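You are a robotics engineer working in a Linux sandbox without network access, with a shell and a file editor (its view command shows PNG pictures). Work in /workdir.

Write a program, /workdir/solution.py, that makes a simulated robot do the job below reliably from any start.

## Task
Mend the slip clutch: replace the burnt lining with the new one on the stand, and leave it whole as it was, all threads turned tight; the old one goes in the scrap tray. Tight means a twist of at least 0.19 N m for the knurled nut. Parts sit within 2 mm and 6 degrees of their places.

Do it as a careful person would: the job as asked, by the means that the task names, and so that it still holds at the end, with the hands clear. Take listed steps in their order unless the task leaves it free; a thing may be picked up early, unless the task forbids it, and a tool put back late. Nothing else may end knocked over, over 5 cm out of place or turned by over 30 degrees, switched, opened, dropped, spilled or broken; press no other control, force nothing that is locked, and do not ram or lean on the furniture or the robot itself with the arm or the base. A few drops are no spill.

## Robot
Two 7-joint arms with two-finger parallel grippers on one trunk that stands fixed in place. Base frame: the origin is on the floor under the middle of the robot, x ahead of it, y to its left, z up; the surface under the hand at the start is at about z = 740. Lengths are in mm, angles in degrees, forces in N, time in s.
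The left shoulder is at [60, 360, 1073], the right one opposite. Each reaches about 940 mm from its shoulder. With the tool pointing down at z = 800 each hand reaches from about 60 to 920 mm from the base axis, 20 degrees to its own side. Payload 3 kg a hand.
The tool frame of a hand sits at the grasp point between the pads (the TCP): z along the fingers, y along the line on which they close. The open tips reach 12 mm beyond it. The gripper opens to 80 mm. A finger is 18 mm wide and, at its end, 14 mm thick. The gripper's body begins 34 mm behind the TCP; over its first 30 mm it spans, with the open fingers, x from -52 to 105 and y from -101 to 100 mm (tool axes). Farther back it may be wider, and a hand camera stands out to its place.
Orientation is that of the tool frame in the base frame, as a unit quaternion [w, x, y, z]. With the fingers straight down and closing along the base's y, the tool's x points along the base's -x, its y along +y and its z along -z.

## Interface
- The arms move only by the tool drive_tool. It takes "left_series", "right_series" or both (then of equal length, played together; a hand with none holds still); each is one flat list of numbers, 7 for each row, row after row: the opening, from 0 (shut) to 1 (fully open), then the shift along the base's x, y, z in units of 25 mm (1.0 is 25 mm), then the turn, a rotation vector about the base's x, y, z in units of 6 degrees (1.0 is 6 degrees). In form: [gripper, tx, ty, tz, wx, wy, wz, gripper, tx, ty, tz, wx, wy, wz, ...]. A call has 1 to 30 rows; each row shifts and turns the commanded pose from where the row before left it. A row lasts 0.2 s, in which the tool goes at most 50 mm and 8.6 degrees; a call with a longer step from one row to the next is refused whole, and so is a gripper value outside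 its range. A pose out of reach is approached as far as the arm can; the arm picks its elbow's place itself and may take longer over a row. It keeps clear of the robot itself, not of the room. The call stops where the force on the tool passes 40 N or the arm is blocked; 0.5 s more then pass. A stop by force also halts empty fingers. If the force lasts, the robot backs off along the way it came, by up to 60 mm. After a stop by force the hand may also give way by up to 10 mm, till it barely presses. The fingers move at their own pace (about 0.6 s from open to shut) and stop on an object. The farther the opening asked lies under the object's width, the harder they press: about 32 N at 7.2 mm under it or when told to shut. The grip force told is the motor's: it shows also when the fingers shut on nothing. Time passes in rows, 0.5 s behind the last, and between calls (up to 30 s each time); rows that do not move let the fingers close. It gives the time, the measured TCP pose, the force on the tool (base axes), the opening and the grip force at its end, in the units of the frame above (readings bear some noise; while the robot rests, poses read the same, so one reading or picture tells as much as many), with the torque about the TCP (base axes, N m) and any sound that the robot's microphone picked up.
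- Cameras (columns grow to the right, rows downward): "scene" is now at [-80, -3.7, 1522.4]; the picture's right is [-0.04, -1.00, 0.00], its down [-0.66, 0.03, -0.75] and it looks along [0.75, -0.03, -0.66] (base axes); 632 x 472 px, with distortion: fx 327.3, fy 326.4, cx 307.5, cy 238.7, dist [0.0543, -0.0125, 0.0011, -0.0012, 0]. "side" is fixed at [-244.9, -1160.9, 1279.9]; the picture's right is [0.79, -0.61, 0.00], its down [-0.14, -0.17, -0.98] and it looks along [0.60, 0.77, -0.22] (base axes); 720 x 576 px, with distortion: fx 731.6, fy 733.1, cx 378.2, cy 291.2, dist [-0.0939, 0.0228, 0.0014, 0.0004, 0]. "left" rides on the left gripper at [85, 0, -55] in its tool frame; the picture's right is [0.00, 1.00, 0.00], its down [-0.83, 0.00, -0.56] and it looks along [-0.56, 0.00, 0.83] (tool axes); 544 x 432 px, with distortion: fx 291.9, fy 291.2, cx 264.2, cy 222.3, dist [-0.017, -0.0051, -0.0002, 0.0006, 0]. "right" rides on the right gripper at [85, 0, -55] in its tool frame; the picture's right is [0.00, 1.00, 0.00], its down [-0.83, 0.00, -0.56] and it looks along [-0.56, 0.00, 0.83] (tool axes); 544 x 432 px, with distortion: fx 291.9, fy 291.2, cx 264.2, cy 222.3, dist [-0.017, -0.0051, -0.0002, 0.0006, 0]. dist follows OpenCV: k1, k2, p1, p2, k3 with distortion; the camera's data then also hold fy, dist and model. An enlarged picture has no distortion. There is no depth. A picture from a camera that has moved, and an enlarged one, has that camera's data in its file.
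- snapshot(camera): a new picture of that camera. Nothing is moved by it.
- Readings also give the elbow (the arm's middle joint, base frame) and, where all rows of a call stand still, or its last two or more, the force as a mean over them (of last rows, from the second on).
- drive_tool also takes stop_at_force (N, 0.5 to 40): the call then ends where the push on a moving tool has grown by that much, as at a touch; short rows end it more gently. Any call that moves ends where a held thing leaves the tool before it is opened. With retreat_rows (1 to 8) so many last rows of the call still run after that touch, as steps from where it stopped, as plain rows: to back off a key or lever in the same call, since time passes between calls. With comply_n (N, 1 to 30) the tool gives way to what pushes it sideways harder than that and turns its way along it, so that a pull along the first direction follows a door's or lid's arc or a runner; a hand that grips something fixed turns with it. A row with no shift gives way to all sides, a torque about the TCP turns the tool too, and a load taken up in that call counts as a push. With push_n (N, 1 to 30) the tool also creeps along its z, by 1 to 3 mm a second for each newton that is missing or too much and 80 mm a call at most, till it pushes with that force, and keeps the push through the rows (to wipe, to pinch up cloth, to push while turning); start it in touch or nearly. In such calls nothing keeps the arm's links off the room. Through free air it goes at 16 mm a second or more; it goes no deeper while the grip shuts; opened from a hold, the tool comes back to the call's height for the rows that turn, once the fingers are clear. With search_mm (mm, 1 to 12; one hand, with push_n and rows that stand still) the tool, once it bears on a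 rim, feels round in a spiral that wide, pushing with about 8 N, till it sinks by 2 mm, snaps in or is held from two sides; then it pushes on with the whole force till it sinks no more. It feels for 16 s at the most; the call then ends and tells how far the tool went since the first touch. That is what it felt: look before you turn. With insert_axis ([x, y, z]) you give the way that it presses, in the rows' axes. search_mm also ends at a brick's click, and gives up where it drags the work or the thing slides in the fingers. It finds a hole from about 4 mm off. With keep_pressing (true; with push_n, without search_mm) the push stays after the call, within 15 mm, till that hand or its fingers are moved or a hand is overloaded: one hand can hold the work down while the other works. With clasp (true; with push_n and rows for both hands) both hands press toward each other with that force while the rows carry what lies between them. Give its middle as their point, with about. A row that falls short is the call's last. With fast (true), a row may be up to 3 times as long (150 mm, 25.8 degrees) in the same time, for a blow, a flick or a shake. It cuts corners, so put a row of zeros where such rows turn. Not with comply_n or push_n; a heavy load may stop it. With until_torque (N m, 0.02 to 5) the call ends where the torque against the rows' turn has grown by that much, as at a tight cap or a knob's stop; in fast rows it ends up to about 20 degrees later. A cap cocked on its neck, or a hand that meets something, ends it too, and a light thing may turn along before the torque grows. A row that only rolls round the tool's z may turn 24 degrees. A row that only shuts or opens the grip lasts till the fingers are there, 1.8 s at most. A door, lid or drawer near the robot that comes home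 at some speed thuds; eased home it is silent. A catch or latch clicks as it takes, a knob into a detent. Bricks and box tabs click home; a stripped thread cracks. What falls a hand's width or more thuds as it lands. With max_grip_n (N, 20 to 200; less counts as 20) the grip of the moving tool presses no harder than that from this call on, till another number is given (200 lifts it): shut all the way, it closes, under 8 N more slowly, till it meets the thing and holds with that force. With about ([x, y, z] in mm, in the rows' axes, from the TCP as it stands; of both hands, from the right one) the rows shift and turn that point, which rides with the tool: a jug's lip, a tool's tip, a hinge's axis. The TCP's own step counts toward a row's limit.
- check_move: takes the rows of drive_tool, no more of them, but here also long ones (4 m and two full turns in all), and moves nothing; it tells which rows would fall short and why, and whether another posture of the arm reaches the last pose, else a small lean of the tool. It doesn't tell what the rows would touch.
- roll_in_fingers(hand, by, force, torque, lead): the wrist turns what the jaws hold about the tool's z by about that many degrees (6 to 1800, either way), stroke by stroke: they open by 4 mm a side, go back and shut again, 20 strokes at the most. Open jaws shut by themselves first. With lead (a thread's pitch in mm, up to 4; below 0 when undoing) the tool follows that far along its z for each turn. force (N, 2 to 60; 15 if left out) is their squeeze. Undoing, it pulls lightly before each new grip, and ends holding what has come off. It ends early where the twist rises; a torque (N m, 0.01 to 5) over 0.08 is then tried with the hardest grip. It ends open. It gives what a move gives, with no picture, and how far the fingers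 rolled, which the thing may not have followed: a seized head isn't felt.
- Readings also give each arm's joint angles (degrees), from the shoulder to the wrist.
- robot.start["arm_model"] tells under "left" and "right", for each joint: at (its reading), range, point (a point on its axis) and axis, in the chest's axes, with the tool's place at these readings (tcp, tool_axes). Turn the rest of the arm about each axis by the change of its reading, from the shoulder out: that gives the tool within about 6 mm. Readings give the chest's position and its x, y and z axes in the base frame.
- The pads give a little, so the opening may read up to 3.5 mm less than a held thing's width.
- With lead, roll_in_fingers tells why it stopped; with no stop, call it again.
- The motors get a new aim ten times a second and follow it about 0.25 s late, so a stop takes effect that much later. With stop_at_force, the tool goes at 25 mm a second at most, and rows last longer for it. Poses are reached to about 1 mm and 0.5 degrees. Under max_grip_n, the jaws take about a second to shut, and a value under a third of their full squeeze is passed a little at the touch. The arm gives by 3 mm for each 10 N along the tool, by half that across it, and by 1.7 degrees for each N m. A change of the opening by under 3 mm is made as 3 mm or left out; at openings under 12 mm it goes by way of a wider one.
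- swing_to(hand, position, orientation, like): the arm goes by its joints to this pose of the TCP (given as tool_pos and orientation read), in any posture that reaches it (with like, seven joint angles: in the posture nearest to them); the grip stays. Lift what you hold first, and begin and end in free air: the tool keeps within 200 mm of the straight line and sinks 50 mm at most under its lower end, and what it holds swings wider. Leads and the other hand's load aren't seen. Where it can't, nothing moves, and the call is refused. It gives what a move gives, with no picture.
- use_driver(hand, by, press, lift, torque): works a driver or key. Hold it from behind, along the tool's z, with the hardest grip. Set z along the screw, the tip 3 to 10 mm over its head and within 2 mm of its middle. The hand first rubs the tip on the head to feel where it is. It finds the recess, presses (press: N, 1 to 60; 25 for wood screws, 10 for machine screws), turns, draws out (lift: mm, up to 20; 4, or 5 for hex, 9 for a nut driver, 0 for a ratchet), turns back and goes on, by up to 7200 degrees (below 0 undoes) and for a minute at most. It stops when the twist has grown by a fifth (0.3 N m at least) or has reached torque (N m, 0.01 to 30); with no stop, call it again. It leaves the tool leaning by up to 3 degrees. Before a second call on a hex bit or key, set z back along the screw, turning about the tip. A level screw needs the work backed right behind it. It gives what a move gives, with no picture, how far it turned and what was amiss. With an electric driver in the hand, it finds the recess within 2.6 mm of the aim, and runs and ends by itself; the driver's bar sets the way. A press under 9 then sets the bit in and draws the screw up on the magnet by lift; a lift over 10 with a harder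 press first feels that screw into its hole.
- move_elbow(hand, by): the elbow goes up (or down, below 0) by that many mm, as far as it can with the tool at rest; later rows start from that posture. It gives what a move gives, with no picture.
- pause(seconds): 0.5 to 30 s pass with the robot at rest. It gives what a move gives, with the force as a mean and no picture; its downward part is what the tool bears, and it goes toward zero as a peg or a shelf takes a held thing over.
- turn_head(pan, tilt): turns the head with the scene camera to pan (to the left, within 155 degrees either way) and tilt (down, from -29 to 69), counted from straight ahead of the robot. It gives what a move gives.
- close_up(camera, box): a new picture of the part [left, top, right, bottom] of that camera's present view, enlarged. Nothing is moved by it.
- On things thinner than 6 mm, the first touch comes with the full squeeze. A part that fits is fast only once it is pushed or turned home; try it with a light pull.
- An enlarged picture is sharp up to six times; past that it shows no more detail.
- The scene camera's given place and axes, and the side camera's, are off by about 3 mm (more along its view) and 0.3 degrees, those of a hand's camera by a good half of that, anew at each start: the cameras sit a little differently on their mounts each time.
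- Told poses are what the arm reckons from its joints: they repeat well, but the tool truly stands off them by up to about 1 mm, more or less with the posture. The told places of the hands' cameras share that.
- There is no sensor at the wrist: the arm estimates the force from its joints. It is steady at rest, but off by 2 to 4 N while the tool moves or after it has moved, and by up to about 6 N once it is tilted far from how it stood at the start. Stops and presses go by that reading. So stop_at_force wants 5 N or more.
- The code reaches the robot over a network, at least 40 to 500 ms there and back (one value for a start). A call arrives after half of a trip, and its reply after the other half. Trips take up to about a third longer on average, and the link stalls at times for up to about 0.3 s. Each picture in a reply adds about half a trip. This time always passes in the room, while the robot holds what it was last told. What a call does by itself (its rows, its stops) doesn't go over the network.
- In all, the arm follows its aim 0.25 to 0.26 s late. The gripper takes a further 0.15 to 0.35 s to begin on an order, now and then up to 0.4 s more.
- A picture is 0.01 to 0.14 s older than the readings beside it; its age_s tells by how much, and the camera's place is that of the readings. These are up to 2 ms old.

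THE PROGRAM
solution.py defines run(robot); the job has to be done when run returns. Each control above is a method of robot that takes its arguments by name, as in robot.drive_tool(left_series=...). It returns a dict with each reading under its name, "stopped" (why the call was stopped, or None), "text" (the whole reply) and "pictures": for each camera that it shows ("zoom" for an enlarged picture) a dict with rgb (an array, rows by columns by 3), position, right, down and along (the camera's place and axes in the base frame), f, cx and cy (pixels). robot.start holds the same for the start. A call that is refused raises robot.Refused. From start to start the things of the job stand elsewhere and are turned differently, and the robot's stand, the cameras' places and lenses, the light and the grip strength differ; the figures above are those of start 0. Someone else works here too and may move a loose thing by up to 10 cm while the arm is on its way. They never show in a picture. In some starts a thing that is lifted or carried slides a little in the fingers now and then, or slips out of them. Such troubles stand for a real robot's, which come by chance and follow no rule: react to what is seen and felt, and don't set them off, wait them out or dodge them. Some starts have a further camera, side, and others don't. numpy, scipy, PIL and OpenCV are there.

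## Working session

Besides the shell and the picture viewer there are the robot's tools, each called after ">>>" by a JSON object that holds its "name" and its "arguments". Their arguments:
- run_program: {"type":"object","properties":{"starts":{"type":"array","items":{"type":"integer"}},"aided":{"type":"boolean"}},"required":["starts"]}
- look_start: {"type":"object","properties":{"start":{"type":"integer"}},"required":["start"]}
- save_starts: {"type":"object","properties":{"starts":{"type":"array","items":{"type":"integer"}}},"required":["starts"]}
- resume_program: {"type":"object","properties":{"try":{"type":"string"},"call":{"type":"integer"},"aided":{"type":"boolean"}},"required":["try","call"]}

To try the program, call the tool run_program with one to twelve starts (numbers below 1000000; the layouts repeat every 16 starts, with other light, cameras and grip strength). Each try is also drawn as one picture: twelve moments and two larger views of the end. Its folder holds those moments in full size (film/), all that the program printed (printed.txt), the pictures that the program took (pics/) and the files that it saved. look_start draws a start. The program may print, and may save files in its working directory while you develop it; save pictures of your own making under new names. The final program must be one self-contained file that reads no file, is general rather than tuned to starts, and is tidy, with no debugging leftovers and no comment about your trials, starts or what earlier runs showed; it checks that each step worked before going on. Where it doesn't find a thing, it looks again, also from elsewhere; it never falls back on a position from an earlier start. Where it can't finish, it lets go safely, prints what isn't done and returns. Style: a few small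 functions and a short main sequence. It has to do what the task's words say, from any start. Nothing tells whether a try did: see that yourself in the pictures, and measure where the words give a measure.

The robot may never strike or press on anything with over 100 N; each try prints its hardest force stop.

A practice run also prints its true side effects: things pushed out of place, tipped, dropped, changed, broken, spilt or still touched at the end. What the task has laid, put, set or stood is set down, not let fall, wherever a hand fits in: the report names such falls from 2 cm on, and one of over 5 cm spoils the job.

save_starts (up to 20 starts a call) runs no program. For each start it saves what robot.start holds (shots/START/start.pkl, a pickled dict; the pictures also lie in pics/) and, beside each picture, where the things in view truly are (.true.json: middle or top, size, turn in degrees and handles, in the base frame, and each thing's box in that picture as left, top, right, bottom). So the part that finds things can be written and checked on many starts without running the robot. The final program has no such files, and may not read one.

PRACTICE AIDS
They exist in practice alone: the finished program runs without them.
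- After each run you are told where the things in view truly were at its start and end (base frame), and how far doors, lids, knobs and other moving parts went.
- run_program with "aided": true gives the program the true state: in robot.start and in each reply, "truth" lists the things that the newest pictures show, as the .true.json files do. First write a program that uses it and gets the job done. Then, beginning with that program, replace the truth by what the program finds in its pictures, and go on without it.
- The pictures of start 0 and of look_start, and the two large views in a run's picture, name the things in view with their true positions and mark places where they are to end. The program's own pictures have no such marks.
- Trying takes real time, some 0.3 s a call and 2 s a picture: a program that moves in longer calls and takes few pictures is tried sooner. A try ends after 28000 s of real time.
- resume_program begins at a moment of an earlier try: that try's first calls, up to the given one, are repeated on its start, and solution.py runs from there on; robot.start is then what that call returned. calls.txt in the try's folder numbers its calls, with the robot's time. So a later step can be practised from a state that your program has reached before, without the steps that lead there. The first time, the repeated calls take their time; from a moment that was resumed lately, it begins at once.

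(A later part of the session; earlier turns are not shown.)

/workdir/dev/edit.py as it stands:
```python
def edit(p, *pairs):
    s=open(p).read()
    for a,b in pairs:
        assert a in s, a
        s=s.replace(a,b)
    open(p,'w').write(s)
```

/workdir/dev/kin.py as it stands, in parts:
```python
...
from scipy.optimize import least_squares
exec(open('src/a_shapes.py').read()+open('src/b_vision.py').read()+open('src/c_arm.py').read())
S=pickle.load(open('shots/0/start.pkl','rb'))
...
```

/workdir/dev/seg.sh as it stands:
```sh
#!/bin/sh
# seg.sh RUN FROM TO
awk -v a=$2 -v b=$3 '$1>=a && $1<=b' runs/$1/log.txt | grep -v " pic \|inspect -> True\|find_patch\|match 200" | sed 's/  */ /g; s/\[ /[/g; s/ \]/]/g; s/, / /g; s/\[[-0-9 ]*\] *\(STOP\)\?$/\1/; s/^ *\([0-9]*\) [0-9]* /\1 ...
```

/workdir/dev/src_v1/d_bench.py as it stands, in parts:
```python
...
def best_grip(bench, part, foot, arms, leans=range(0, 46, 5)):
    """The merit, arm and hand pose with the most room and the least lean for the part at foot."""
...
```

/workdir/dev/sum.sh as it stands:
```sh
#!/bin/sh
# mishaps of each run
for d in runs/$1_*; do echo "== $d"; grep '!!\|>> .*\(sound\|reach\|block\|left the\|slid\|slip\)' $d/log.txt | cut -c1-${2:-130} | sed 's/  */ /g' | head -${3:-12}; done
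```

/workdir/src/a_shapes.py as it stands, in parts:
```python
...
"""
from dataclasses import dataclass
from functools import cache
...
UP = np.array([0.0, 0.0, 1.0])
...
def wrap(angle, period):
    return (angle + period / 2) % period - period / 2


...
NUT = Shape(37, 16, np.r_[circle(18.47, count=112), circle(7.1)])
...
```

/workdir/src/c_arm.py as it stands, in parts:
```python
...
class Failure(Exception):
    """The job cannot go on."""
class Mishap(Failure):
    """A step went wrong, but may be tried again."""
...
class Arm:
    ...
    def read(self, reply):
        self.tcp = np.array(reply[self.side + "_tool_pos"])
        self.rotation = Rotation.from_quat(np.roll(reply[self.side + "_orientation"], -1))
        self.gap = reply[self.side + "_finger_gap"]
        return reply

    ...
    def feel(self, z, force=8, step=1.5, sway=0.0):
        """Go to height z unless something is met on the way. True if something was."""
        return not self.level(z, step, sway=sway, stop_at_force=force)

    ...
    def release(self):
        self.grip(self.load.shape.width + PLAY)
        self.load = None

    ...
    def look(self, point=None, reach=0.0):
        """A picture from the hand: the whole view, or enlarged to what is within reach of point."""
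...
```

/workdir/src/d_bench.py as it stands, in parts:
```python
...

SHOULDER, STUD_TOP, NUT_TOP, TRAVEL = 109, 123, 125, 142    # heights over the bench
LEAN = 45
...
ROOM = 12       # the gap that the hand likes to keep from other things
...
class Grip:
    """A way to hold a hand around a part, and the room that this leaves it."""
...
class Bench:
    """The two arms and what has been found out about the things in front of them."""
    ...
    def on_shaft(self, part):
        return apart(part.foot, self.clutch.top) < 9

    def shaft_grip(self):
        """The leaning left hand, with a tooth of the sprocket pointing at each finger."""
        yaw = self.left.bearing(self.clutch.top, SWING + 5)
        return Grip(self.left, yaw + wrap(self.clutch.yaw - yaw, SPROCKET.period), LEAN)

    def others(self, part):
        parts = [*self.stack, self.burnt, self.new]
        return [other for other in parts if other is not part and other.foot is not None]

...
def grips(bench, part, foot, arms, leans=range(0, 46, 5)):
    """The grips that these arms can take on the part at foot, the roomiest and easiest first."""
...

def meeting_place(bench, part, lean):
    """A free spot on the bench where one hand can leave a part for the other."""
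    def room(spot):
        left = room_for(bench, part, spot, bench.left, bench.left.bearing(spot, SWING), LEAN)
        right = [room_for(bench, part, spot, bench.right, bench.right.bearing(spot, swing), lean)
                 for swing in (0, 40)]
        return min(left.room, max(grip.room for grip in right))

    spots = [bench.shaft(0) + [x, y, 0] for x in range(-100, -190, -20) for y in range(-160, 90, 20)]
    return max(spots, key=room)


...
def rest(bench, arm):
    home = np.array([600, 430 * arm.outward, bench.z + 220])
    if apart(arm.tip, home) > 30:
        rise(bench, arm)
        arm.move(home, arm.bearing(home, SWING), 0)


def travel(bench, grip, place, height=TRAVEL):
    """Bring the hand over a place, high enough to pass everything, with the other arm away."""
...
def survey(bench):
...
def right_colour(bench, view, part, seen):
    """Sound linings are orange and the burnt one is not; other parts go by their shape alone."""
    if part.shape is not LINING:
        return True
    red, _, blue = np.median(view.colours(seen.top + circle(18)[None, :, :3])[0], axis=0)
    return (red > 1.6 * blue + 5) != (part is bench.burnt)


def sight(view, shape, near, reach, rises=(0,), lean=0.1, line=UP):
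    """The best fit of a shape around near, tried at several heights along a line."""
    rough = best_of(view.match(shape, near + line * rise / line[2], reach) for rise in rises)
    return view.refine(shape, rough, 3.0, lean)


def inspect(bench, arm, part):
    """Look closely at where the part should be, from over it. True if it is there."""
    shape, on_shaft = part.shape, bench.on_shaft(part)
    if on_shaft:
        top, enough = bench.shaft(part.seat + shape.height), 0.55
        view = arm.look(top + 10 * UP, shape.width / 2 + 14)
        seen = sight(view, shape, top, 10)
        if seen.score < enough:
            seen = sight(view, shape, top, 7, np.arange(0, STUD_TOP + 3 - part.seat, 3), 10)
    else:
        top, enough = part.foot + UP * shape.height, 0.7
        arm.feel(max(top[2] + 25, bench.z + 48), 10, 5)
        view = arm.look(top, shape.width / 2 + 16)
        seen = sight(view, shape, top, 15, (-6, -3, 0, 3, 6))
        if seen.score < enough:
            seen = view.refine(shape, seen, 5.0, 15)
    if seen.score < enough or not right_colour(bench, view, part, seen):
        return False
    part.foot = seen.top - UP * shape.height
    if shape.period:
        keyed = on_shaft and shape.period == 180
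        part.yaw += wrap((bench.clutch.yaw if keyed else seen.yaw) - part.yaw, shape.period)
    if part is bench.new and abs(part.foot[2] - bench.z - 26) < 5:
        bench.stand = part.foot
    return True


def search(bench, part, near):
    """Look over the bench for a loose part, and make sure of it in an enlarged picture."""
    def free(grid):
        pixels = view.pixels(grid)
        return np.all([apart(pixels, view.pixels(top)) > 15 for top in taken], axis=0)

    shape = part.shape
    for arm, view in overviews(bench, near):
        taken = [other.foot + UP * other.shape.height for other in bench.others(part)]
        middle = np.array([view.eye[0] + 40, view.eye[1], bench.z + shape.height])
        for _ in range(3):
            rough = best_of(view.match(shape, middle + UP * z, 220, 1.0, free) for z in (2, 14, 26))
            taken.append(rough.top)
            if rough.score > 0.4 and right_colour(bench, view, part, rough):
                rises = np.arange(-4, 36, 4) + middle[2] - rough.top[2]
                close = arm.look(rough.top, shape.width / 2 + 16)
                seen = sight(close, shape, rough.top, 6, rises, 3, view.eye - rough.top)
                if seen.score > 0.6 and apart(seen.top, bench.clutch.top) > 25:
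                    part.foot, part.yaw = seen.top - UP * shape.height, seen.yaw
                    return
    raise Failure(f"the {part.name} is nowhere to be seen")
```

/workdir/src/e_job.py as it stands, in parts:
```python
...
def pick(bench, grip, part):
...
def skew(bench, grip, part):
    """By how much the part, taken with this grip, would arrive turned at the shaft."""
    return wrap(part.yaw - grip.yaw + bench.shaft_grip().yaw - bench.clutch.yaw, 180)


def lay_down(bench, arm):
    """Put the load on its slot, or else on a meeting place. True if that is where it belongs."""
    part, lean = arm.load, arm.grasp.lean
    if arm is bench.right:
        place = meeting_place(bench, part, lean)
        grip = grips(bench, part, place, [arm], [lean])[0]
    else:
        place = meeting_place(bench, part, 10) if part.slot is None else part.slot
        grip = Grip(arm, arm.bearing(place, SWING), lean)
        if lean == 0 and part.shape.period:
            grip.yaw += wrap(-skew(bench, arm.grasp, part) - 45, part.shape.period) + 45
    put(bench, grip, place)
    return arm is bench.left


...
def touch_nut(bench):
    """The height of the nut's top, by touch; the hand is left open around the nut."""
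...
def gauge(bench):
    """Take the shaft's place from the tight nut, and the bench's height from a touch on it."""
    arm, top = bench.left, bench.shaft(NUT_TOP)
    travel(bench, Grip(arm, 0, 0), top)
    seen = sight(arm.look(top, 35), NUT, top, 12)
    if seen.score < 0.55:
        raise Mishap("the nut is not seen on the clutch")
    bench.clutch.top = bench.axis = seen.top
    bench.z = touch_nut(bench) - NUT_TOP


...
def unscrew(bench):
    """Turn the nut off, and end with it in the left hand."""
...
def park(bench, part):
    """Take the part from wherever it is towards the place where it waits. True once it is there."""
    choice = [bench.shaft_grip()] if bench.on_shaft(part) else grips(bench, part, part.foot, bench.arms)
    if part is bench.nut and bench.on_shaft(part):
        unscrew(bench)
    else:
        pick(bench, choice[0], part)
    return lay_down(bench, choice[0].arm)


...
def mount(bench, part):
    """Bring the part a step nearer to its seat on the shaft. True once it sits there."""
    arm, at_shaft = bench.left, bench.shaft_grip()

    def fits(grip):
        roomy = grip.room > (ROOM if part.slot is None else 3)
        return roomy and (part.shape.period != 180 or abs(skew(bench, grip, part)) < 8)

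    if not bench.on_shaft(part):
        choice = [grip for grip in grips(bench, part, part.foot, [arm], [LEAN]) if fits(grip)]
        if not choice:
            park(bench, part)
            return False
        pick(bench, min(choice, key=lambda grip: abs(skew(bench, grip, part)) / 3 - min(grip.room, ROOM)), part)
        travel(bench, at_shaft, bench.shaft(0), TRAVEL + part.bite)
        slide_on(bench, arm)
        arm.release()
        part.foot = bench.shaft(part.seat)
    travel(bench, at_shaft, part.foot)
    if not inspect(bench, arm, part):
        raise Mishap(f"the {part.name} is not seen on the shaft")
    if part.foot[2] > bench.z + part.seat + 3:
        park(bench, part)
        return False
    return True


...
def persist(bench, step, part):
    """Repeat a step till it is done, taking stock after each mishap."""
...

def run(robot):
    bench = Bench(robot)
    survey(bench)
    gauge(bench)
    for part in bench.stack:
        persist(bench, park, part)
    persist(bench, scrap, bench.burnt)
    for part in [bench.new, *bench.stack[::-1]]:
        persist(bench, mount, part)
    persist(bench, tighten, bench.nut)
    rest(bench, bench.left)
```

```bash
cd /workdir && python3 - <<'E'
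import sys; sys.path.insert(0,'dev')
from edit import edit
edit('src/a_shapes.py',('from dataclasses','from contextlib import suppress\nfrom dataclasses'))
edit('src/d_bench.py',
('''    def others(self, part):
''','''    def note(self, part, seen):
        """Remember where the part was seen. On the shaft, a keyed part lies as the flats do."""
        part.foot, period = seen.top - UP * part.shape.height, part.shape.period
        if period:
            keyed = period == 180 and self.on_shaft(part)
            part.yaw += wrap((self.clutch.yaw if keyed else seen.yaw) - part.yaw, period)
        if part is self.new and abs(part.foot[2] - self.z - STAND) < 6:
            self.stand = part.foot

    def others(self, part):
'''),
('SHOULDER, STUD_TOP, NUT_TOP, TRAVEL = 109, 123, 125, 142 ','STAND, SHOULDER, STUD_TOP, NUT_TOP, TRAVEL = 26, 109, 123, 125, 142 '),
('''    if seen.score < enough or not right_colour(bench, view, part, seen):
        return False
    part.foot = seen.top - UP * shape.height
    if shape.period:
        keyed = on_shaft and shape.period == 180
        part.yaw += wrap((bench.clutch.yaw if keyed else seen.yaw) - part.yaw, shape.period)
    if part is bench.new and abs(part.foot[2] - bench.z - 26) < 5:
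        bench.stand = part.foot
    return True
''','''    if seen.score < enough or not right_colour(bench, view, part, seen):
        return False
    bench.note(part, seen)
    return True
'''),
('''                    part.foot, part.yaw = seen.top - UP * shape.height, seen.yaw
                    return
''','''                    return bench.note(part, seen)
'''),
('''def meeting_place(''','''def best_grip(bench, part, *choice):
    for grip in grips(bench, part, *choice):
        return grip
    raise Failure(f"the {part.name} is out of reach")


def meeting_place('''),
)
edit('src/e_job.py',
('grip = grips(bench, part, place, [arm], [lean])[0]','grip = best_grip(bench, part, place, [arm], [lean])'),
('''    travel(bench, Grip(arm, 0, 0), top)
    seen = sight(arm.look(top, 35), NUT, top, 12)
    if seen.score < 0.55:
        raise Mishap("the nut is not seen on the clutch")
    bench.clutch.top = bench.axis = seen.top
    bench.z = touch_nut(bench) - NUT_TOP
''','''    for yaw in (0, 30, 60):
        travel(bench, Grip(arm, yaw, 0), top)
        seen = sight(arm.look(top, 35), NUT, top, 12)
        if seen.score > 0.55:
            bench.clutch.top = bench.axis = seen.top
            bench.z = touch_nut(bench) - NUT_TOP
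            return
    raise Failure("the nut is not seen on the clutch")
'''),
('''    choice = [bench.shaft_grip()] if bench.on_shaft(part) else grips(bench, part, part.foot, bench.arms)
    if part is bench.nut and bench.on_shaft(part):
        unscrew(bench)
    else:
        pick(bench, choice[0], part)
    return lay_down(bench, choice[0].arm)
''','''    on_shaft = bench.on_shaft(part)
    grip = bench.shaft_grip() if on_shaft else best_grip(bench, part, part.foot, bench.arms)
    if on_shaft and part is bench.nut:
        unscrew(bench)
    else:
        pick(bench, grip, part)
    return lay_down(bench, grip.arm)
'''),
('''    if not bench.on_shaft(part):
        choice = [grip''','''    def cost(grip):
        return abs(skew(bench, grip, part)) / 3 - min(grip.room, ROOM)

    if not bench.on_shaft(part):
        choice = [grip'''),
('min(choice, key=lambda grip: abs(skew(bench, grip, part)) / 3 - min(grip.room, ROOM))','min(choice, key=cost)'),
)
s=open('src/e_job.py').read()
s=s[:s.index('def run(')]+'''def withdraw(bench, arm):
    """Put down whatever the hand still holds, and take it out of the way."""
    with suppress(Failure):
        if arm.load:
            lay_down(bench, arm)
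    with suppress(Failure):
        if arm.load:
            arm.feel(bench.z - 10)
            arm.release()
        rest(bench, arm)


def run(robot):
    bench = Bench(robot)
    steps = [*product([park], bench.stack), (scrap, bench.burnt), (mount, bench.new),
             *product([mount], bench.stack[::-1]), (tighten, bench.nut)]
    try:
        survey(bench)
        gauge(bench)
        while steps:
            persist(bench, *steps[0])
            steps.pop(0)
    except Failure as failure:
        undone = ", ".join(f"{step.__name__} the {part.name}" for step, part in steps)
        print(f"Stopped, because {failure}. Not done: {undone}.")
    for arm in bench.arms:
        withdraw(bench, arm)
'''
open('src/e_job.py','w').write(s)
E
./build.sh
```

```text
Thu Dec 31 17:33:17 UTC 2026
```

>>> {"name": "run_program", "arguments": {"starts": [0,11,9,10,12,13,15,7,8,2], "aided": true}}

```text
start 0: the program ran to its end; ended at 1494 s after 482 calls; force stops 1, the hardest at 40 N; side effects: none; picture: runs/018_start0/film.png
truly, at the start (base frame, mm): lining middle [803.0, 31.0, 769.0], turned -83.0 degrees; clutch sprocket middle [790.0, 150.0, 800.0], turned -90.0 degrees; lining middle [790.0, 150.0, 807.0], turned -90.0 degrees; pressure plate middle [790.0, 150.0, 814.0], turned -90.0 degrees; clutch spring middle [790.0, 150.0, 830.0], turned -90.0 degrees; keyed washer middle [790.0, 150.0, 845.0], turned -90.0 degrees; knurled nut middle [790.0, 150.0, 857.0], turned -90.0 degrees; burnt lining middle [790.0, 150.0, 793.0], turned -90.0 degrees; scrap tray top [680.0, -110.0, 744.0], turned -90.0 degrees; scrap tray middle [680.0, -110.0, 760.0], turned -90.0 degrees
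truly, at the end (base frame, mm): lining middle [790.0, 150.0, 793.0], turned -84.0 degrees; clutch sprocket middle [790.0, 150.0, 800.0], turned -90.0 degrees; lining middle [790.0, 150.0, 807.0], turned -87.0 degrees; pressure plate middle [790.0, 151.0, 814.0], turned -90.0 degrees; clutch spring middle [790.0, 150.0, 830.0], turned -89.0 degrees; keyed washer middle [790.0, 150.0, 845.0], turned -90.0 degrees; knurled nut middle [790.0, 150.0, 857.0], turned -170.0 degrees; burnt lining middle [680.0, -109.0, 747.0], turned -131.0 degrees; scrap tray top [680.0, -110.0, 744.0], turned -90.0 degrees; ribbed board middle [760.0, 380.0, 747.0], turned -90.0 degrees; scrap tray middle [680.0, -110.0, 760.0], turned -90.0 degrees

start 11: the program ran to its end; ended at 1481 s after 466 calls; force stops 0; side effects: none; picture: runs/018_start11/film.png
truly, at the start (base frame, mm): lining middle [810.0, -21.0, 769.0], turned -86.0 degrees; clutch sprocket middle [790.0, 200.0, 800.0], turned -90.0 degrees; lining middle [790.0, 200.0, 807.0], turned -90.0 degrees; pressure plate middle [790.0, 200.0, 814.0], turned -90.0 degrees; clutch spring middle [790.0, 200.0, 830.0], turned -90.0 degrees; keyed washer middle [790.0, 200.0, 845.0], turned -90.0 degrees; knurled nut middle [790.0, 200.0, 857.0], turned -90.0 degrees; burnt lining middle [790.0, 200.0, 793.0], turned -90.0 degrees; scrap tray top [680.0, -60.0, 744.0], turned -90.0 degrees; scrap tray middle [680.0, -60.0, 760.0], turned -90.0 degrees; ribbed board middle [760.0, 430.0, 747.0], turned -90.0 degrees
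truly, at the end (base frame, mm): lining middle [790.0, 200.0, 793.0], turned -81.0 degrees; clutch sprocket middle [790.0, 200.0, 800.0], turned -90.0 degrees; lining middle [790.0, 200.0, 807.0], turned -90.0 degrees; pressure plate middle [790.0, 200.0, 814.0], turned -90.0 degrees; clutch spring middle [790.0, 199.0, 830.0], turned -90.0 degrees; keyed washer middle [790.0, 200.0, 845.0], turned -90.0 degrees; knurled nut middle [790.0, 200.0, 857.0], turned -45.0 degrees; burnt lining middle [679.0, -62.0, 747.0], turned -129.0 degrees; scrap tray top [680.0, -60.0, 744.0], turned -90.0 degrees; ribbed board middle [760.0, 430.0, 747.0], turned -90.0 degrees; scrap tray middle [680.0, -60.0, 760.0], turned -90.0 degrees

start 9: the program ran to its end; ended at 1296 s after 406 calls; force stops 0; side effects: none; picture: runs/018_start9/film.png
truly, at the start (base frame, mm): lining middle [814.0, -74.0, 769.0], turned -103.0 degrees; clutch sprocket middle [790.0, 150.0, 800.0], turned -90.0 degrees; lining middle [790.0, 150.0, 807.0], turned -90.0 degrees; pressure plate middle [790.0, 150.0, 814.0], turned -90.0 degrees; clutch spring middle [790.0, 150.0, 830.0], turned -90.0 degrees; keyed washer middle [790.0, 150.0, 845.0], turned -90.0 degrees; knurled nut middle [790.0, 150.0, 857.0], turned -90.0 degrees; burnt lining middle [790.0, 150.0, 793.0], turned -90.0 degrees; scrap tray top [680.0, -110.0, 744.0], turned -90.0 degrees; scrap tray middle [680.0, -110.0, 760.0], turned -90.0 degrees; ribbed board middle [760.0, 380.0, 747.0], turned -90.0 degrees
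truly, at the end (base frame, mm): lining middle [790.0, 150.0, 793.0], turned -93.0 degrees; clutch sprocket middle [790.0, 150.0, 800.0], turned -90.0 degrees; lining middle [790.0, 150.0, 807.0], turned -90.0 degrees; pressure plate middle [790.0, 150.0, 814.0], turned -90.0 degrees; clutch spring middle [790.0, 151.0, 830.0], turned -90.0 degrees; keyed washer middle [790.0, 150.0, 845.0], turned -90.0 degrees; knurled nut middle [790.0, 150.0, 857.0], turned -169.0 degrees; burnt lining middle [678.0, -110.0, 747.0], turned -131.0 degrees; scrap tray top [680.0, -110.0, 744.0], turned -90.0 degrees; ribbed board middle [760.0, 380.0, 747.0], turned -90.0 degrees; scrap tray middle [680.0, -110.0, 760.0], turned -90.0 degrees; slip clutch leaflet middle [973.0, 228.0, 873.0], turned -90.0 degrees

start 10: the program ran to its end; ended at 1140 s after 388 calls; force stops 0; side effects: none; picture: runs/018_start10/film.png
truly, at the start (base frame, mm): lining middle [791.0, -23.0, 769.0], turned -90.0 degrees; clutch sprocket middle [790.0, 100.0, 800.0], turned -90.0 degrees; lining middle [790.0, 100.0, 807.0], turned -90.0 degrees; pressure plate middle [790.0, 100.0, 814.0], turned -90.0 degrees; clutch spring middle [790.0, 100.0, 830.0], turned -90.0 degrees; keyed washer middle [790.0, 100.0, 845.0], turned -90.0 degrees; knurled nut middle [790.0, 100.0, 857.0], turned -90.0 degrees; burnt lining middle [790.0, 100.0, 793.0], turned -90.0 degrees; scrap tray top [680.0, -160.0, 744.0], turned -90.0 degrees; scrap tray middle [680.0, -160.0, 760.0], turned -90.0 degrees; stand middle [791.0, -23.0, 757.0], turned -90.0 degrees; ribbed board middle [760.0, 330.0, 747.0], turned -90.0 degrees
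truly, at the end (base frame, mm): lining middle [790.0, 100.0, 793.0], turned -83.0 degrees; clutch sprocket middle [790.0, 100.0, 800.0], turned -90.0 degrees; lining middle [790.0, 100.0, 807.0], turned -90.0 degrees; pressure plate middle [790.0, 100.0, 814.0], turned -90.0 degrees; clutch spring middle [790.0, 100.0, 830.0], turned -90.0 degrees; keyed washer middle [790.0, 100.0, 845.0], turned -90.0 degrees; knurled nut middle [790.0, 100.0, 857.0], turned 3.0 degrees; burnt lining middle [681.0, -158.0, 747.0], turned -132.0 degrees; scrap tray top [680.0, -160.0, 744.0], turned -90.0 degrees; ribbed board middle [760.0, 330.0, 747.0], turned -90.0 degrees; scrap tray middle [680.0, -160.0, 760.0], turned -90.0 degrees

start 12: the program ran to its end; ended at 1232 s after 420 calls; force stops 0; side effects: none; picture: runs/018_start12/film.png
truly, at the start (base frame, mm): lining middle [809.0, -135.0, 769.0], turned -107.0 degrees; clutch sprocket middle [790.0, 100.0, 800.0], turned -90.0 degrees; lining middle [790.0, 100.0, 807.0], turned -90.0 degrees; pressure plate middle [790.0, 100.0, 814.0], turned -90.0 degrees; clutch spring middle [790.0, 100.0, 830.0], turned -90.0 degrees; keyed washer middle [790.0, 100.0, 845.0], turned -90.0 degrees; knurled nut middle [790.0, 100.0, 857.0], turned -90.0 degrees; burnt lining middle [790.0, 100.0, 793.0], turned -90.0 degrees; scrap tray top [680.0, -160.0, 744.0], turned -90.0 degrees; scrap tray middle [680.0, -160.0, 760.0], turned -90.0 degrees; stand middle [809.0, -135.0, 757.0], turned -107.0 degrees; ribbed board middle [760.0, 330.0, 747.0], turned -90.0 degrees
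truly, at the end (base frame, mm): lining middle [790.0, 100.0, 793.0], turned -86.0 degrees; clutch sprocket middle [790.0, 100.0, 800.0], turned -90.0 degrees; lining middle [790.0, 100.0, 807.0], turned -91.0 degrees; pressure plate middle [790.0, 100.0, 814.0], turned -90.0 degrees; clutch spring middle [790.0, 101.0, 830.0], turned -103.0 degrees; keyed washer middle [790.0, 101.0, 845.0], turned -90.0 degrees; knurled nut middle [790.0, 100.0, 857.0], turned 3.0 degrees; burnt lining middle [680.0, -159.0, 747.0], turned -131.0 degrees; scrap tray top [680.0, -160.0, 744.0], turned -90.0 degrees; ribbed board middle [760.0, 330.0, 747.0], turned -90.0 degrees; scrap tray middle [680.0, -160.0, 760.0], turned -90.0 degrees; stand middle [809.0, -135.0, 757.0], turned -107.0 degrees

start 13: the program ran to its end; ended at 1283 s after 428 calls; force stops 0; side effects: none; picture: runs/018_start13/film.png
truly, at the start (base frame, mm): lining middle [714.0, -21.0, 769.0], turned -89.0 degrees; clutch sprocket middle [790.0, 100.0, 800.0], turned -90.0 degrees; lining middle [790.0, 100.0, 807.0], turned -90.0 degrees; pressure plate middle [790.0, 100.0, 814.0], turned -90.0 degrees; clutch spring middle [790.0, 100.0, 830.0], turned -90.0 degrees; keyed washer middle [790.0, 100.0, 845.0], turned -90.0 degrees; knurled nut middle [790.0, 100.0, 857.0], turned -90.0 degrees; burnt lining middle [790.0, 100.0, 793.0], turned -90.0 degrees; scrap tray top [680.0, -160.0, 744.0], turned -90.0 degrees; scrap tray middle [680.0, -160.0, 760.0], turned -90.0 degrees; ribbed board middle [760.0, 330.0, 747.0], turned -90.0 degrees; stand middle [714.0, -21.0, 757.0], turned -89.0 degrees
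truly, at the end (base frame, mm): lining middle [790.0, 100.0, 793.0], turned -82.0 degrees; clutch sprocket middle [790.0, 100.0, 800.0], turned -90.0 degrees; lining middle [790.0, 100.0, 807.0], turned -89.0 degrees; pressure plate middle [790.0, 100.0, 814.0], turned -90.0 degrees; clutch spring middle [790.0, 100.0, 830.0], turned -90.0 degrees; keyed washer middle [790.0, 101.0, 845.0], turned -90.0 degrees; knurled nut middle [790.0, 100.0, 857.0], turned -99.0 degrees; burnt lining middle [681.0, -160.0, 747.0], turned -135.0 degrees; scrap tray top [680.0, -160.0, 744.0], turned -90.0 degrees; ribbed board middle [760.0, 330.0, 747.0], turned -90.0 degrees; scrap tray middle [680.0, -160.0, 760.0], turned -90.0 degrees

start 15: the program ran to its end; ended at 1227 s after 406 calls; force stops 0; side effects: none; picture: runs/018_start15/film.png
truly, at the start (base frame, mm): lining middle [838.0, -132.0, 769.0], turned -92.0 degrees; clutch sprocket middle [790.0, 50.0, 800.0], turned -90.0 degrees; lining middle [790.0, 50.0, 807.0], turned -90.0 degrees; pressure plate middle [790.0, 50.0, 814.0], turned -90.0 degrees; clutch spring middle [790.0, 50.0, 830.0], turned -90.0 degrees; keyed washer middle [790.0, 50.0, 845.0], turned -90.0 degrees; knurled nut middle [790.0, 50.0, 857.0], turned -90.0 degrees; burnt lining middle [790.0, 50.0, 793.0], turned -90.0 degrees; scrap tray top [680.0, -210.0, 744.0], turned -90.0 degrees; scrap tray middle [680.0, -210.0, 760.0], turned -90.0 degrees; stand middle [838.0, -132.0, 757.0], turned -92.0 degrees
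truly, at the end (base frame, mm): lining middle [790.0, 50.0, 793.0], turned -75.0 degrees; clutch sprocket middle [790.0, 50.0, 800.0], turned -90.0 degrees; lining middle [790.0, 50.0, 807.0], turned -91.0 degrees; pressure plate middle [790.0, 50.0, 814.0], turned -90.0 degrees; clutch spring middle [790.0, 50.0, 830.0], turned -90.0 degrees; keyed washer middle [790.0, 50.0, 845.0], turned -90.0 degrees; knurled nut middle [790.0, 50.0, 857.0], turned -27.0 degrees; burnt lining middle [683.0, -210.0, 747.0], turned -133.0 degrees; scrap tray top [680.0, -210.0, 744.0], turned -90.0 degrees; ribbed board middle [760.0, 280.0, 747.0], turned -90.0 degrees; scrap tray middle [680.0, -210.0, 760.0], turned -90.0 degrees; stand middle [838.0, -132.0, 757.0], turned -92.0 degrees

start 7: the program ran to its end; ended at 1255 s after 437 calls; force stops 0; side effects: none; picture: runs/018_start7/film.png
truly, at the start (base frame, mm): lining middle [809.0, -127.0, 769.0], turned -76.0 degrees; clutch sprocket middle [790.0, 50.0, 800.0], turned -90.0 degrees; lining middle [790.0, 50.0, 807.0], turned -90.0 degrees; pressure plate middle [790.0, 50.0, 814.0], turned -90.0 degrees; clutch spring middle [790.0, 50.0, 830.0], turned -90.0 degrees; keyed washer middle [790.0, 50.0, 845.0], turned -90.0 degrees; knurled nut middle [790.0, 50.0, 857.0], turned -90.0 degrees; burnt lining middle [790.0, 50.0, 793.0], turned -90.0 degrees; scrap tray top [680.0, -210.0, 744.0], turned -90.0 degrees; scrap tray middle [680.0, -210.0, 760.0], turned -90.0 degrees; ribbed board middle [760.0, 280.0, 747.0], turned -90.0 degrees
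truly, at the end (base frame, mm): lining middle [790.0, 50.0, 793.0], turned -60.0 degrees; clutch sprocket middle [790.0, 50.0, 800.0], turned -13.0 degrees; lining middle [790.0, 50.0, 807.0], turned -90.0 degrees; pressure plate middle [790.0, 50.0, 814.0], turned -89.0 degrees; clutch spring middle [790.0, 50.0, 830.0], turned -90.0 degrees; keyed washer middle [790.0, 51.0, 845.0], turned -89.0 degrees; knurled nut middle [790.0, 50.0, 857.0], turned 162.0 degrees; burnt lining middle [683.0, -209.0, 747.0], turned -135.0 degrees; scrap tray top [680.0, -210.0, 744.0], turned -90.0 degrees; ribbed board middle [760.0, 280.0, 747.0], turned -90.0 degrees; scrap tray middle [680.0, -210.0, 760.0], turned -90.0 degrees; stand middle [809.0, -127.0, 757.0], turned -76.0 degrees

start 8: the program ran to its end; ended at 1270 s after 427 calls; force stops 0; side effects: none; picture: runs/018_start8/film.png
truly, at the start (base frame, mm): lining middle [821.0, -55.0, 769.0], turned -98.0 degrees; clutch sprocket middle [790.0, 150.0, 800.0], turned -90.0 degrees; lining middle [790.0, 150.0, 807.0], turned -90.0 degrees; pressure plate middle [790.0, 150.0, 814.0], turned -90.0 degrees; clutch spring middle [790.0, 150.0, 830.0], turned -90.0 degrees; keyed washer middle [790.0, 150.0, 845.0], turned -90.0 degrees; knurled nut middle [790.0, 150.0, 857.0], turned -90.0 degrees; burnt lining middle [790.0, 150.0, 793.0], turned -90.0 degrees; scrap tray top [680.0, -110.0, 744.0], turned -90.0 degrees; scrap tray middle [680.0, -110.0, 760.0], turned -90.0 degrees; ribbed board middle [760.0, 380.0, 747.0], turned -90.0 degrees; stand middle [821.0, -55.0, 757.0], turned -98.0 degrees
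truly, at the end (base frame, mm): lining middle [790.0, 150.0, 793.0], turned -88.0 degrees; clutch sprocket middle [790.0, 150.0, 800.0], turned -90.0 degrees; lining middle [790.0, 150.0, 807.0], turned -90.0 degrees; pressure plate middle [790.0, 151.0, 814.0], turned -90.0 degrees; clutch spring middle [790.0, 150.0, 830.0], turned -87.0 degrees; keyed washer middle [790.0, 150.0, 845.0], turned -90.0 degrees; knurled nut middle [790.0, 150.0, 857.0], turned 16.0 degrees; burnt lining middle [681.0, -110.0, 747.0], turned -132.0 degrees; scrap tray top [680.0, -110.0, 744.0], turned -90.0 degrees; ribbed board middle [760.0, 380.0, 747.0], turned -90.0 degrees; scrap tray middle [680.0, -110.0, 760.0], turned -90.0 degrees

start 2: the program ran to its end; ended at 1376 s after 415 calls; force stops 0; side effects: none; picture: runs/018_start2/film.png
truly, at the start (base frame, mm): lining middle [762.0, -13.0, 769.0], turned -91.0 degrees; clutch sprocket middle [790.0, 100.0, 800.0], turned -90.0 degrees; lining middle [790.0, 100.0, 807.0], turned -90.0 degrees; pressure plate middle [790.0, 100.0, 814.0], turned -90.0 degrees; clutch spring middle [790.0, 100.0, 830.0], turned -90.0 degrees; keyed washer middle [790.0, 100.0, 845.0], turned -90.0 degrees; knurled nut middle [790.0, 100.0, 857.0], turned -90.0 degrees; burnt lining middle [790.0, 100.0, 793.0], turned -90.0 degrees; scrap tray top [680.0, -160.0, 744.0], turned -90.0 degrees; scrap tray middle [680.0, -160.0, 760.0], turned -90.0 degrees; stand middle [762.0, -13.0, 757.0], turned -91.0 degrees; ribbed board middle [760.0, 330.0, 747.0], turned -90.0 degrees
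truly, at the end (base frame, mm): lining middle [790.0, 100.0, 793.0], turned -91.0 degrees; clutch sprocket middle [790.0, 100.0, 800.0], turned -90.0 degrees; lining middle [790.0, 100.0, 807.0], turned -90.0 degrees; pressure plate middle [790.0, 100.0, 814.0], turned -90.0 degrees; clutch spring middle [790.0, 99.0, 830.0], turned -90.0 degrees; keyed washer middle [790.0, 100.0, 845.0], turned -90.0 degrees; knurled nut middle [790.0, 100.0, 857.0], turned 5.0 degrees; burnt lining middle [679.0, -159.0, 747.0], turned -134.0 degrees; scrap tray top [680.0, -160.0, 744.0], turned -90.0 degrees; ribbed board middle [760.0, 330.0, 747.0], turned -90.0 degrees; scrap tray middle [680.0, -160.0, 760.0], turned -90.0 degrees
```

```bash
cd /workdir; dev/sum.sh 018 170 10; cat runs/018_*/printed.txt | head
```

```text
== runs/018_start0
== runs/018_start10
== runs/018_start11
== runs/018_start12
309 834 !! Mishap('the spring is not where it was')
== runs/018_start13
185 606 !! Mishap('the burnt lining is not in the fingers')
== runs/018_start15
== runs/018_start2
== runs/018_start7
242 690 !! Mishap('the sprocket is not where it was')
== runs/018_start8
359 969 >> ['stopped in row 7 (left hand): the held thing left the tool; the commanded pose is now the measured one']
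359 969 !! Mishap('the knurled nut is not in the fingers')
== runs/018_start9
```

View /workdir/runs/018_start0/film.png

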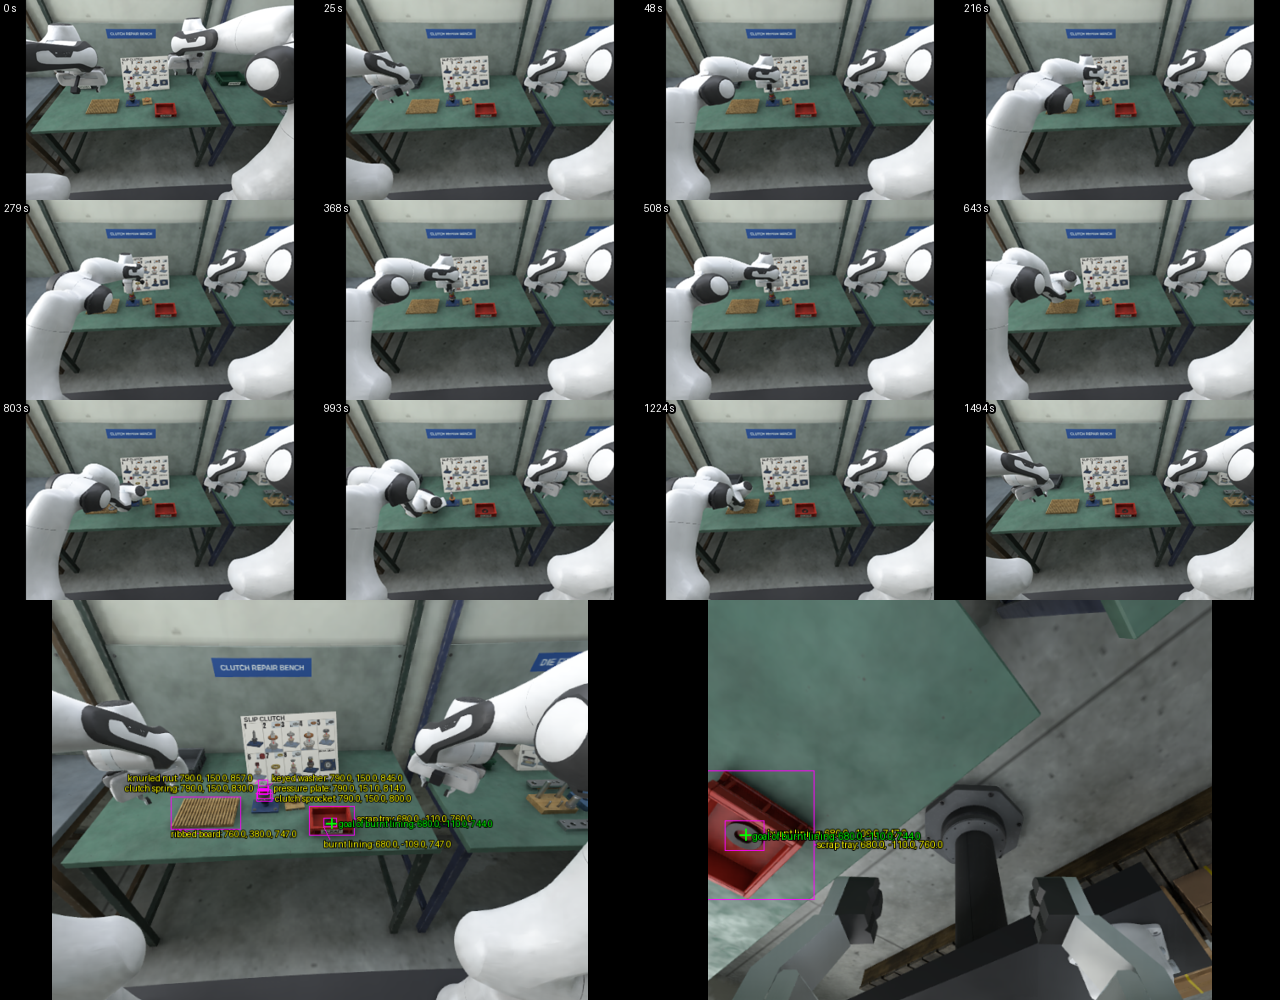

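```bash
cd /workdir && grep "touch_nut ->\|rolled\|40 N" runs/018_start0/log.txt | sed 's/  */ /g' | cut -c1-230 | head -30
```

```text
 20 40 touch_nut -> 865.5
 27 54 touch_nut -> 865.4
 28 124 >> ['fingers rolled: -1000.0', 'strokes: 6']
 37 146 touch_nut -> 870.2
 38 216 >> ['fingers rolled: -990.0', 'strokes: 6']
 47 237 touch_nut -> 874.9
 57 253 touch_nut -> 875.0
 58 278 >> ['fingers rolled: -450.0', 'strokes: 3', 'stopped: it has come off its thread and is still held']
 67 300 touch_nut -> 875.9
 77 316 touch_nut -> 876.0
 78 348 >> ['fingers rolled: -298.0', 'strokes: 4', 'stopped: the twist at the wrist rose to the torque asked for']
 86 365 touch_nut -> 875.8
 96 381 touch_nut -> 876.1
 97 414 >> ['fingers rolled: -324.0', 'strokes: 4', 'stopped: the twist at the wrist rose to the torque asked for']
105 431 touch_nut -> 876.0
115 446 touch_nut -> 875.8
116 480 >> ['fingers rolled: -324.0', 'strokes: 4', 'stopped: the twist at the wrist rose to the torque asked for']
124 496 touch_nut -> 875.9
134 512 touch_nut -> 875.9
135 546 >> ['fingers rolled: -324.0', 'strokes: 4', 'stopped: the twist at the wrist rose to the torque asked for']
143 563 touch_nut -> 875.9
164 614 >> ['stopped in row 15 (left hand): the force on the tool passed its limit at 40 N (the readings are from after the stop); the commanded pose is now the me']
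455 1259 touch_nut -> 875.9
456 1323 >> ['fingers rolled: 940.0', 'strokes: 6']
463 1336 touch_nut -> 871.4
464 1401 >> ['fingers rolled: 940.0', 'strokes: 6']
471 1415 touch_nut -> 866.6
472 1461 >> ['fingers rolled: 285.0', 'strokes: 5', 'stopped: the twist at the wrist rose to the torque asked for']
479 1477 touch_nut -> 865.2
480 1490 >> ['fingers rolled: 1.0', 'strokes: 2', 'stopped: the twist at the wrist rose to the torque asked for']
```

```bash
cd /workdir && dev/seg.sh 018_start8 356 392 120 | head -70
```

```text
356 . l [806.5 466.4 755.5] (63,45) gap 47.6 f [0.0 -1.0 1.0] 
357 . l [805.9 466.5 762.4] (63,45) gap 47.6 f [0.2 -0.7 -0.1] 
358 . l [806. 466.5 762.8] (63,45) gap 36.9 f [0.0 -0.7 0.2] 
359 . l [806.6 466.6 783.5] (63,45) gap 27.0 f [0.7 -0.3 -0.7] STOP
359 >> ['stopped in row 7 (left hand): the held thing left the tool; the commanded pose is now the measured one']
359 T knurled nut (806.0 466.0 763.0) 55.0 0
359 !! Mishap('the knurled nut is not in the fingers')
359 RECOVER knurled nut
360 . l [806.5 466.6 783.4] (63,45) gap 0.0 f [0.6 -0.3 -0.7] 
361 . l [806.6 466.6 783.5] (63,45) gap 47.6 f [0.7 -0.4 -0.8] 
362 . l [806.2 466.7 881.6] (63,45) gap 47.6 f [-0.4 -0.1 -1.3] 
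363 . r [599.4 -430. 959.4] (-43,0) gap 57.7 f [-1.3 -0.5 -0.7] 
364 . l [719.6 330.2 969.4] (22,30) gap 79.6 f [-0.2 -0.1 0.9] 
366 . l [599.8 429. 959.8] (42,0) gap 79.6 f [0.3 -0.2 0.7] 
367 . r [719.6 -129.5 969.8] (-7,30) gap 79.6 f [-0.9 0.6 -2.0] 
368 SEARCH knurled nut [806.6 465.5 740.]
369 . r [599. -430.3 960.] (-43,0) gap 79.6 f [0.1 -2.5 -1.8] 
370 . l [719.7 329.8 969.9] (22,30) gap 79.6 f [-2.3 -0.6 1.3] 
371 match 37 <[809.29 470.94 758.] yaw 0.0 s 0.99 lean [0. 0.]>
371 match 37 <[807.29 465.94 770.] yaw 0.0 s 0.98 lean [0. 0.]>
371 match 37 <[805.29 461.94 782.] yaw 0.0 s 0.96 lean [0. 0.]>
372 refine 37 <[807.15 466.05 770.03] yaw -0.0 s 0.91 lean [-0. 0.3]> rough 0.95
372 MOUNT knurled nut
372 PICK left(63,45) room 36 knurled nut
373 . l [807. 465.8 882.6] (63,45) gap 47.6 f [-0.1 -1.1 -1.1] 
374 . l [807.2 466.2 795.1] (63,45) gap 47.6 f [-0.2 0.0 2.8] 
375 refine 37 <[806.75 466.42 772.59] yaw -0.0 s 0.92 lean [-0. -0.]> rough 0.88
376 . l [807.1 466.2 794.9] (63,45) gap 47.6 f [-0.3 -0.1 2.8] 
377 . l [806.9 466. 755.5] (63,45) gap 47.6 f [-1.0 -0.7 1.1] 
378 . l [806.8 466.2 762.5] (63,45) gap 47.6 f [1.0 -0.4 0.5] 
379 . l [807. 466.3 763.] (63,45) gap 36.9 f [1.2 -0.2 0.4] 
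380 . l [806.6 467.1 783.9] (63,45) gap 36.9 f [0.6 -0.3 -2.3] 
380 T knurled nut (806.0 466.0 784.0) 55.0 0
381 . l [806.4 466.5 881.9] (63,45) gap 36.9 f [0.7 -0.2 -0.2] 
381 T knurled nut (806.0 466.0 882.0) 55.0 0
382 . l [790.7 149.9 888.5] (26,45) gap 36.9 f [0.0 -0.9 0.7] 
382 T knurled nut (790.0 150.0 889.0) 18.0 0
383 refine 37 <[790.61 149.4 896.78] yaw 0.0 s 0.93 lean [0. 0.2]> rough 0.89
383 refine 12 <[789.33 148.53 863.] yaw -0.0 s 0.59 lean [-0. 0.]> rough 0.55
384 . l [790.8 151. 885.2] (26,45) gap 36.9 f [0.2 -2.4 1.2] 
384 T knurled nut (790.0 151.0 885.0) 17.0 0
385 . l [790.8 150.9 877.2] (26,45) gap 36.9 f [0.0 -0.4 1.4] 
385 T knurled nut (790.0 151.0 877.0) 17.0 0
385 line_up -> 748.2
386 refine 37 <[791.03 150.47 885.15] yaw -0.0 s 0.91 lean [0.1 0.2]> rough 0.88
386 refine 12 <[790.49 149.9 863.] yaw 0.0 s 0.86 lean [0. -0.]> rough 0.74
387 . l [790.6 150.1 872.8] (26,45) gap 36.9 f [0.3 -1.4 1.5] 
387 T knurled nut (790.0 150.0 873.0) 18.0 0
388 . l [789.7 150.4 871.3] (26,45) gap 36.9 f [0.4 -0.8 0.9] 
388 T knurled nut (789.0 150.0 871.0) 17.0 0
388 line_up -> 748.0
389 . l [790.5 150.6 867.7] (26,45) gap 36.9 f [3.7 -0.3 5.1] 
389 T knurled nut (790.0 150.0 867.0) 18.0 0
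390 . l [790.5 150.6 867.7] (26,45) gap 36.9 f [1.2 0.0 1.8] STOP
391 . l [790.5 150.6 867.6] (26,45) gap 47.8 f [0.6 -0.2 1.2] 
392 . l [790.3 150.4 881.7] (25,45) gap 47.8 f [1.3 -1.5 0.6] 
```

```bash
cd /workdir && dev/seg.sh 018_start0 46 52 150; dev/seg.sh 018_start0 58 60 150; dev/seg.sh 018_start0 67 71 150;  dev/seg.sh 018_start0 86 89 150; dev/seg.sh 018_start0 105 108 150; dev/seg.sh 018_start0 143 146 150; dev/seg.sh 018_start0 162 166 130;  for d in runs/018_*; do grep -c "fingers rolled: -" $d/log.txt; done | xargs
```

```text
46 . l [788.9 149.7 878.7] (0,0) gap 48.6 f [-0.2 1.0 1.0] 
47 . l [789.3 149.6 864.7] (0,0) gap 48.6 f [-0.6 0.7 1.5] 
47 touch_nut -> 874.9
48 . l [789.4 149.5 864.9] (0,0) gap 37.1 f [-0.3 -0.5 1.3] 
49 . l [789.4 149.5 864.9] (0,0) gap 37.1 f [-0.5 0.0 1.6] STOP
50 . l [789.4 149.5 865.] (0,0) gap 48.3 f [-0.6 0.3 1.4] 
51 . l [789. 149.6 882.8] (0,0) gap 48.3 f [-0.9 0.0 0.2] 
52 . l [789.2 149.8 887.7] (0,0) gap 48.3 f [-1.2 -0.1 -0.1] 
58 . l [790. 149.4 871.4] (-90,0) gap 37.1 f [0.4 -1.1 -1.1] STOP
58 >> ['fingers rolled: -450.0' 'strokes: 3' 'stopped: it has come off its thread and is still held']
58 T knurled nut (790.0 151.0 872.0) -174.0 0
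59 . l [790.2 149.5 872.] (-90,0) gap 47.9 f [-0.3 -0.9 -0.1] 
59 T knurled nut (790.0 150.0 867.0) -174.0 0
60 . l [789.7 149.5 882.7] (-90,0) gap 47.9 f [0.0 -1.1 0.4] 
67 . l [789.1 149.3 865.7] (0,0) gap 48.3 f [-0.4 -0.7 1.0] 
67 touch_nut -> 875.9
68 . l [789.2 149.7 865.9] (0,0) gap 37.1 f [-0.5 0.0 1.1] 
69 . l [789.2 149.7 865.9] (0,0) gap 37.1 f [1.2 -0.4 1.7] STOP
70 . l [789.2 149.7 866.] (0,0) gap 47.9 f [0.7 -0.1 1.4] 
71 . l [788.9 149.6 882.7] (0,0) gap 47.9 f [0.6 -0.5 -0.1] 
86 . l [789.6 149.3 866.2] (-0,0) gap 48.3 f [0.2 0.0 1.2] 
86 touch_nut -> 875.8
87 . l [789.7 149.3 865.9] (-0,0) gap 37.1 f [-0.1 -0.1 0.7] 
88 . l [789.7 149.3 865.8] (-0,0) gap 37.1 f [0.7 -1.2 0.3] STOP
89 . l [789.7 149.3 865.9] (-0,0) gap 47.9 f [0.5 -1.0 0.2] 
105 . l [789.2 149.4 865.1] (0,0) gap 48.3 f [-1.0 -0.3 0.7] 
105 touch_nut -> 876.0
106 . l [789.2 149.5 865.2] (0,0) gap 37.1 f [-1.2 -0.3 0.5] 
107 . l [789.2 149.5 865.2] (0,0) gap 37.1 f [1.0 0.0 1.3] STOP
108 . l [789.2 149.5 865.3] (0,0) gap 47.9 f [-0.2 0.3 1.4] 
143 . l [789.1 149.1 866.] (0,0) gap 47.9 f [-0.3 -1.1 0.5] 
143 touch_nut -> 875.9
144 . l [789.1 149.3 866.] (0,0) gap 37.1 f [-0.6 -0.3 0.8] 
145 . l [788.7 148.9 882.3] (0,0) gap 37.1 f [-0.2 -0.6 -1.2] 
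145 T knurled nut (790.0 150.0 884.0) -176.0 0
145 PUT left(43,0) room 12 [805.1 463.5 755.]
146 . l [805. 462.6 882.1] (43,0) gap 37.1 f [0.8 -0.7 -0.1] 
146 T knurled nut (805.0 464.0 883.0) -134.0 0
146 T parts tray (1090.0 600.0 770.0) -90.0 0
162 . l [804.6 399.9 882.6] (38,45) gap 38.8 f [0.2 -1.1 -0.8] 
162 T keyed washer (805.0 401.0 886.0) -78.0 0
163 . l [803.4 401. 772.6] (38,45) gap 38.8 f [-0.8 0.0 -0.5] 
163 T keyed washer (804.0 402.0 776.0) -78.0 0
164 . l [804.1 400.7 755.4] (38,45) gap 38.8 f [0.1 -1.2 0.6] STOP
164 >> ['stopped in row 15 (left hand): the force on the tool passed its limit at 40 N (the readings are from after the stop); the
164 T keyed washer (804.0 402.0 759.0) -78.0 0
164 T knurled nut (806.0 464.0 763.0) -133.0 0
165 . l [804.2 400.9 755.7] (38,45) gap 38.8 f [-0.1 -0.4 -0.5] 
165 T keyed washer (804.0 402.0 760.0) -78.0 0
166 . l [804.2 400.9 755.7] (38,45) gap 49.6 f [0.0 -0.7 0.0] 
166 T keyed washer (804.0 402.0 758.0) -78.0 0
7 3 6 3 3 3 4 3 3 3
```

```bash
cd /workdir && for d in runs/018_* runs/017_start{1,3,4,6}; do echo -n "$d: "; awk '/PUT/{exit} {print}' $d/log.txt | grep "touch_nut ->\|fingers rolled" | sed "s/.*touch_nut -> //; s/.*fingers rolled: \([-0-9]*\).0', 'strokes: \([0-9]*\)'/[\1 \2/; s/, 'stopped: it has come.*/ OFF]/; s/, 'stopped: the twist.*/ TW]/" | xargs | cut -c1-260; done
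```

```text
runs/018_start0: 865.5 865.4 [-1000 6] 870.2 [-990 6] 874.9 875.0 [-450 3 OFF] 875.9 876.0 [-298 4 TW] 875.8 876.1 [-324 4 TW] 876.0 875.8 [-324 4 TW] 875.9 875.9 [-324 4 TW] 875.9
runs/018_start10: 865.0 864.9 [-990 6] 869.7 [-990 6] 874.7 874.7 [-270 2 OFF] 875.9
runs/018_start11: 866.2 865.9 [-1000 6] 871.0 [-1000 6] 875.9 875.7 [-280 2 OFF] 876.5 876.6 [-820 5] 876.7 876.6 [-280 2 OFF] 876.6 876.6 [-820 5] 876.6
runs/018_start12: 865.1 864.9 [-990 6] 870.0 [-990 6] 874.8 874.9 [-270 2 OFF] 875.8
runs/018_start13: 864.9 864.8 [-990 6] 869.5 [-990 6] 874.5 874.4 [-630 6 OFF] 875.6
runs/018_start15: 864.7 864.6 [-980 6] 869.3 [-980 6] 874.4 874.3 [-620 4 OFF] 875.0
runs/018_start2: 864.8 864.7 [-990 6] 869.4 [-990 6] 874.5 874.7 [-630 4 OFF] 875.2 875.1 [-386 4 TW] 875.5
runs/018_start7: 865.5 865.5 [-980 6] 870.4 [-980 6] 875.0 874.9 [-440 3 OFF] 876.0
runs/018_start8: 865.0 865.1 [-1000 6] 870.0 [-990 6] 874.8 875.0 [-417 4 TW] 875.5
runs/018_start9: 864.6 864.5 [-1000 6] 869.2 [-990 6] 874.0 874.1 [-990 6] 874.8
runs/017_start1: 864.8 865.0 [-1000 6] 869.6 [-990 6] 874.5 874.6 [-990 6] 875.3 875.3 [-990 6] 871.9 [-270 2 OFF] 875.2 875.5 [-990 6] 875.2
runs/017_start3: 865.2 865.1 [-1000 6] 870.0 [-990 6] 875.0 874.7 [-990 6] 875.6
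runs/017_start4: 864.5 864.4 [-1000 6] 869.4 [-990 6] 874.1 874.1 [-990 6] 873.1
runs/017_start6: 865.2 865.0 [-990 6] 870.0 [-990 6] 874.2 874.2 [-450 3 OFF] 875.6 875.3 [-450 5 OFF] 875.5 875.5 [-990 6] 875.5
```

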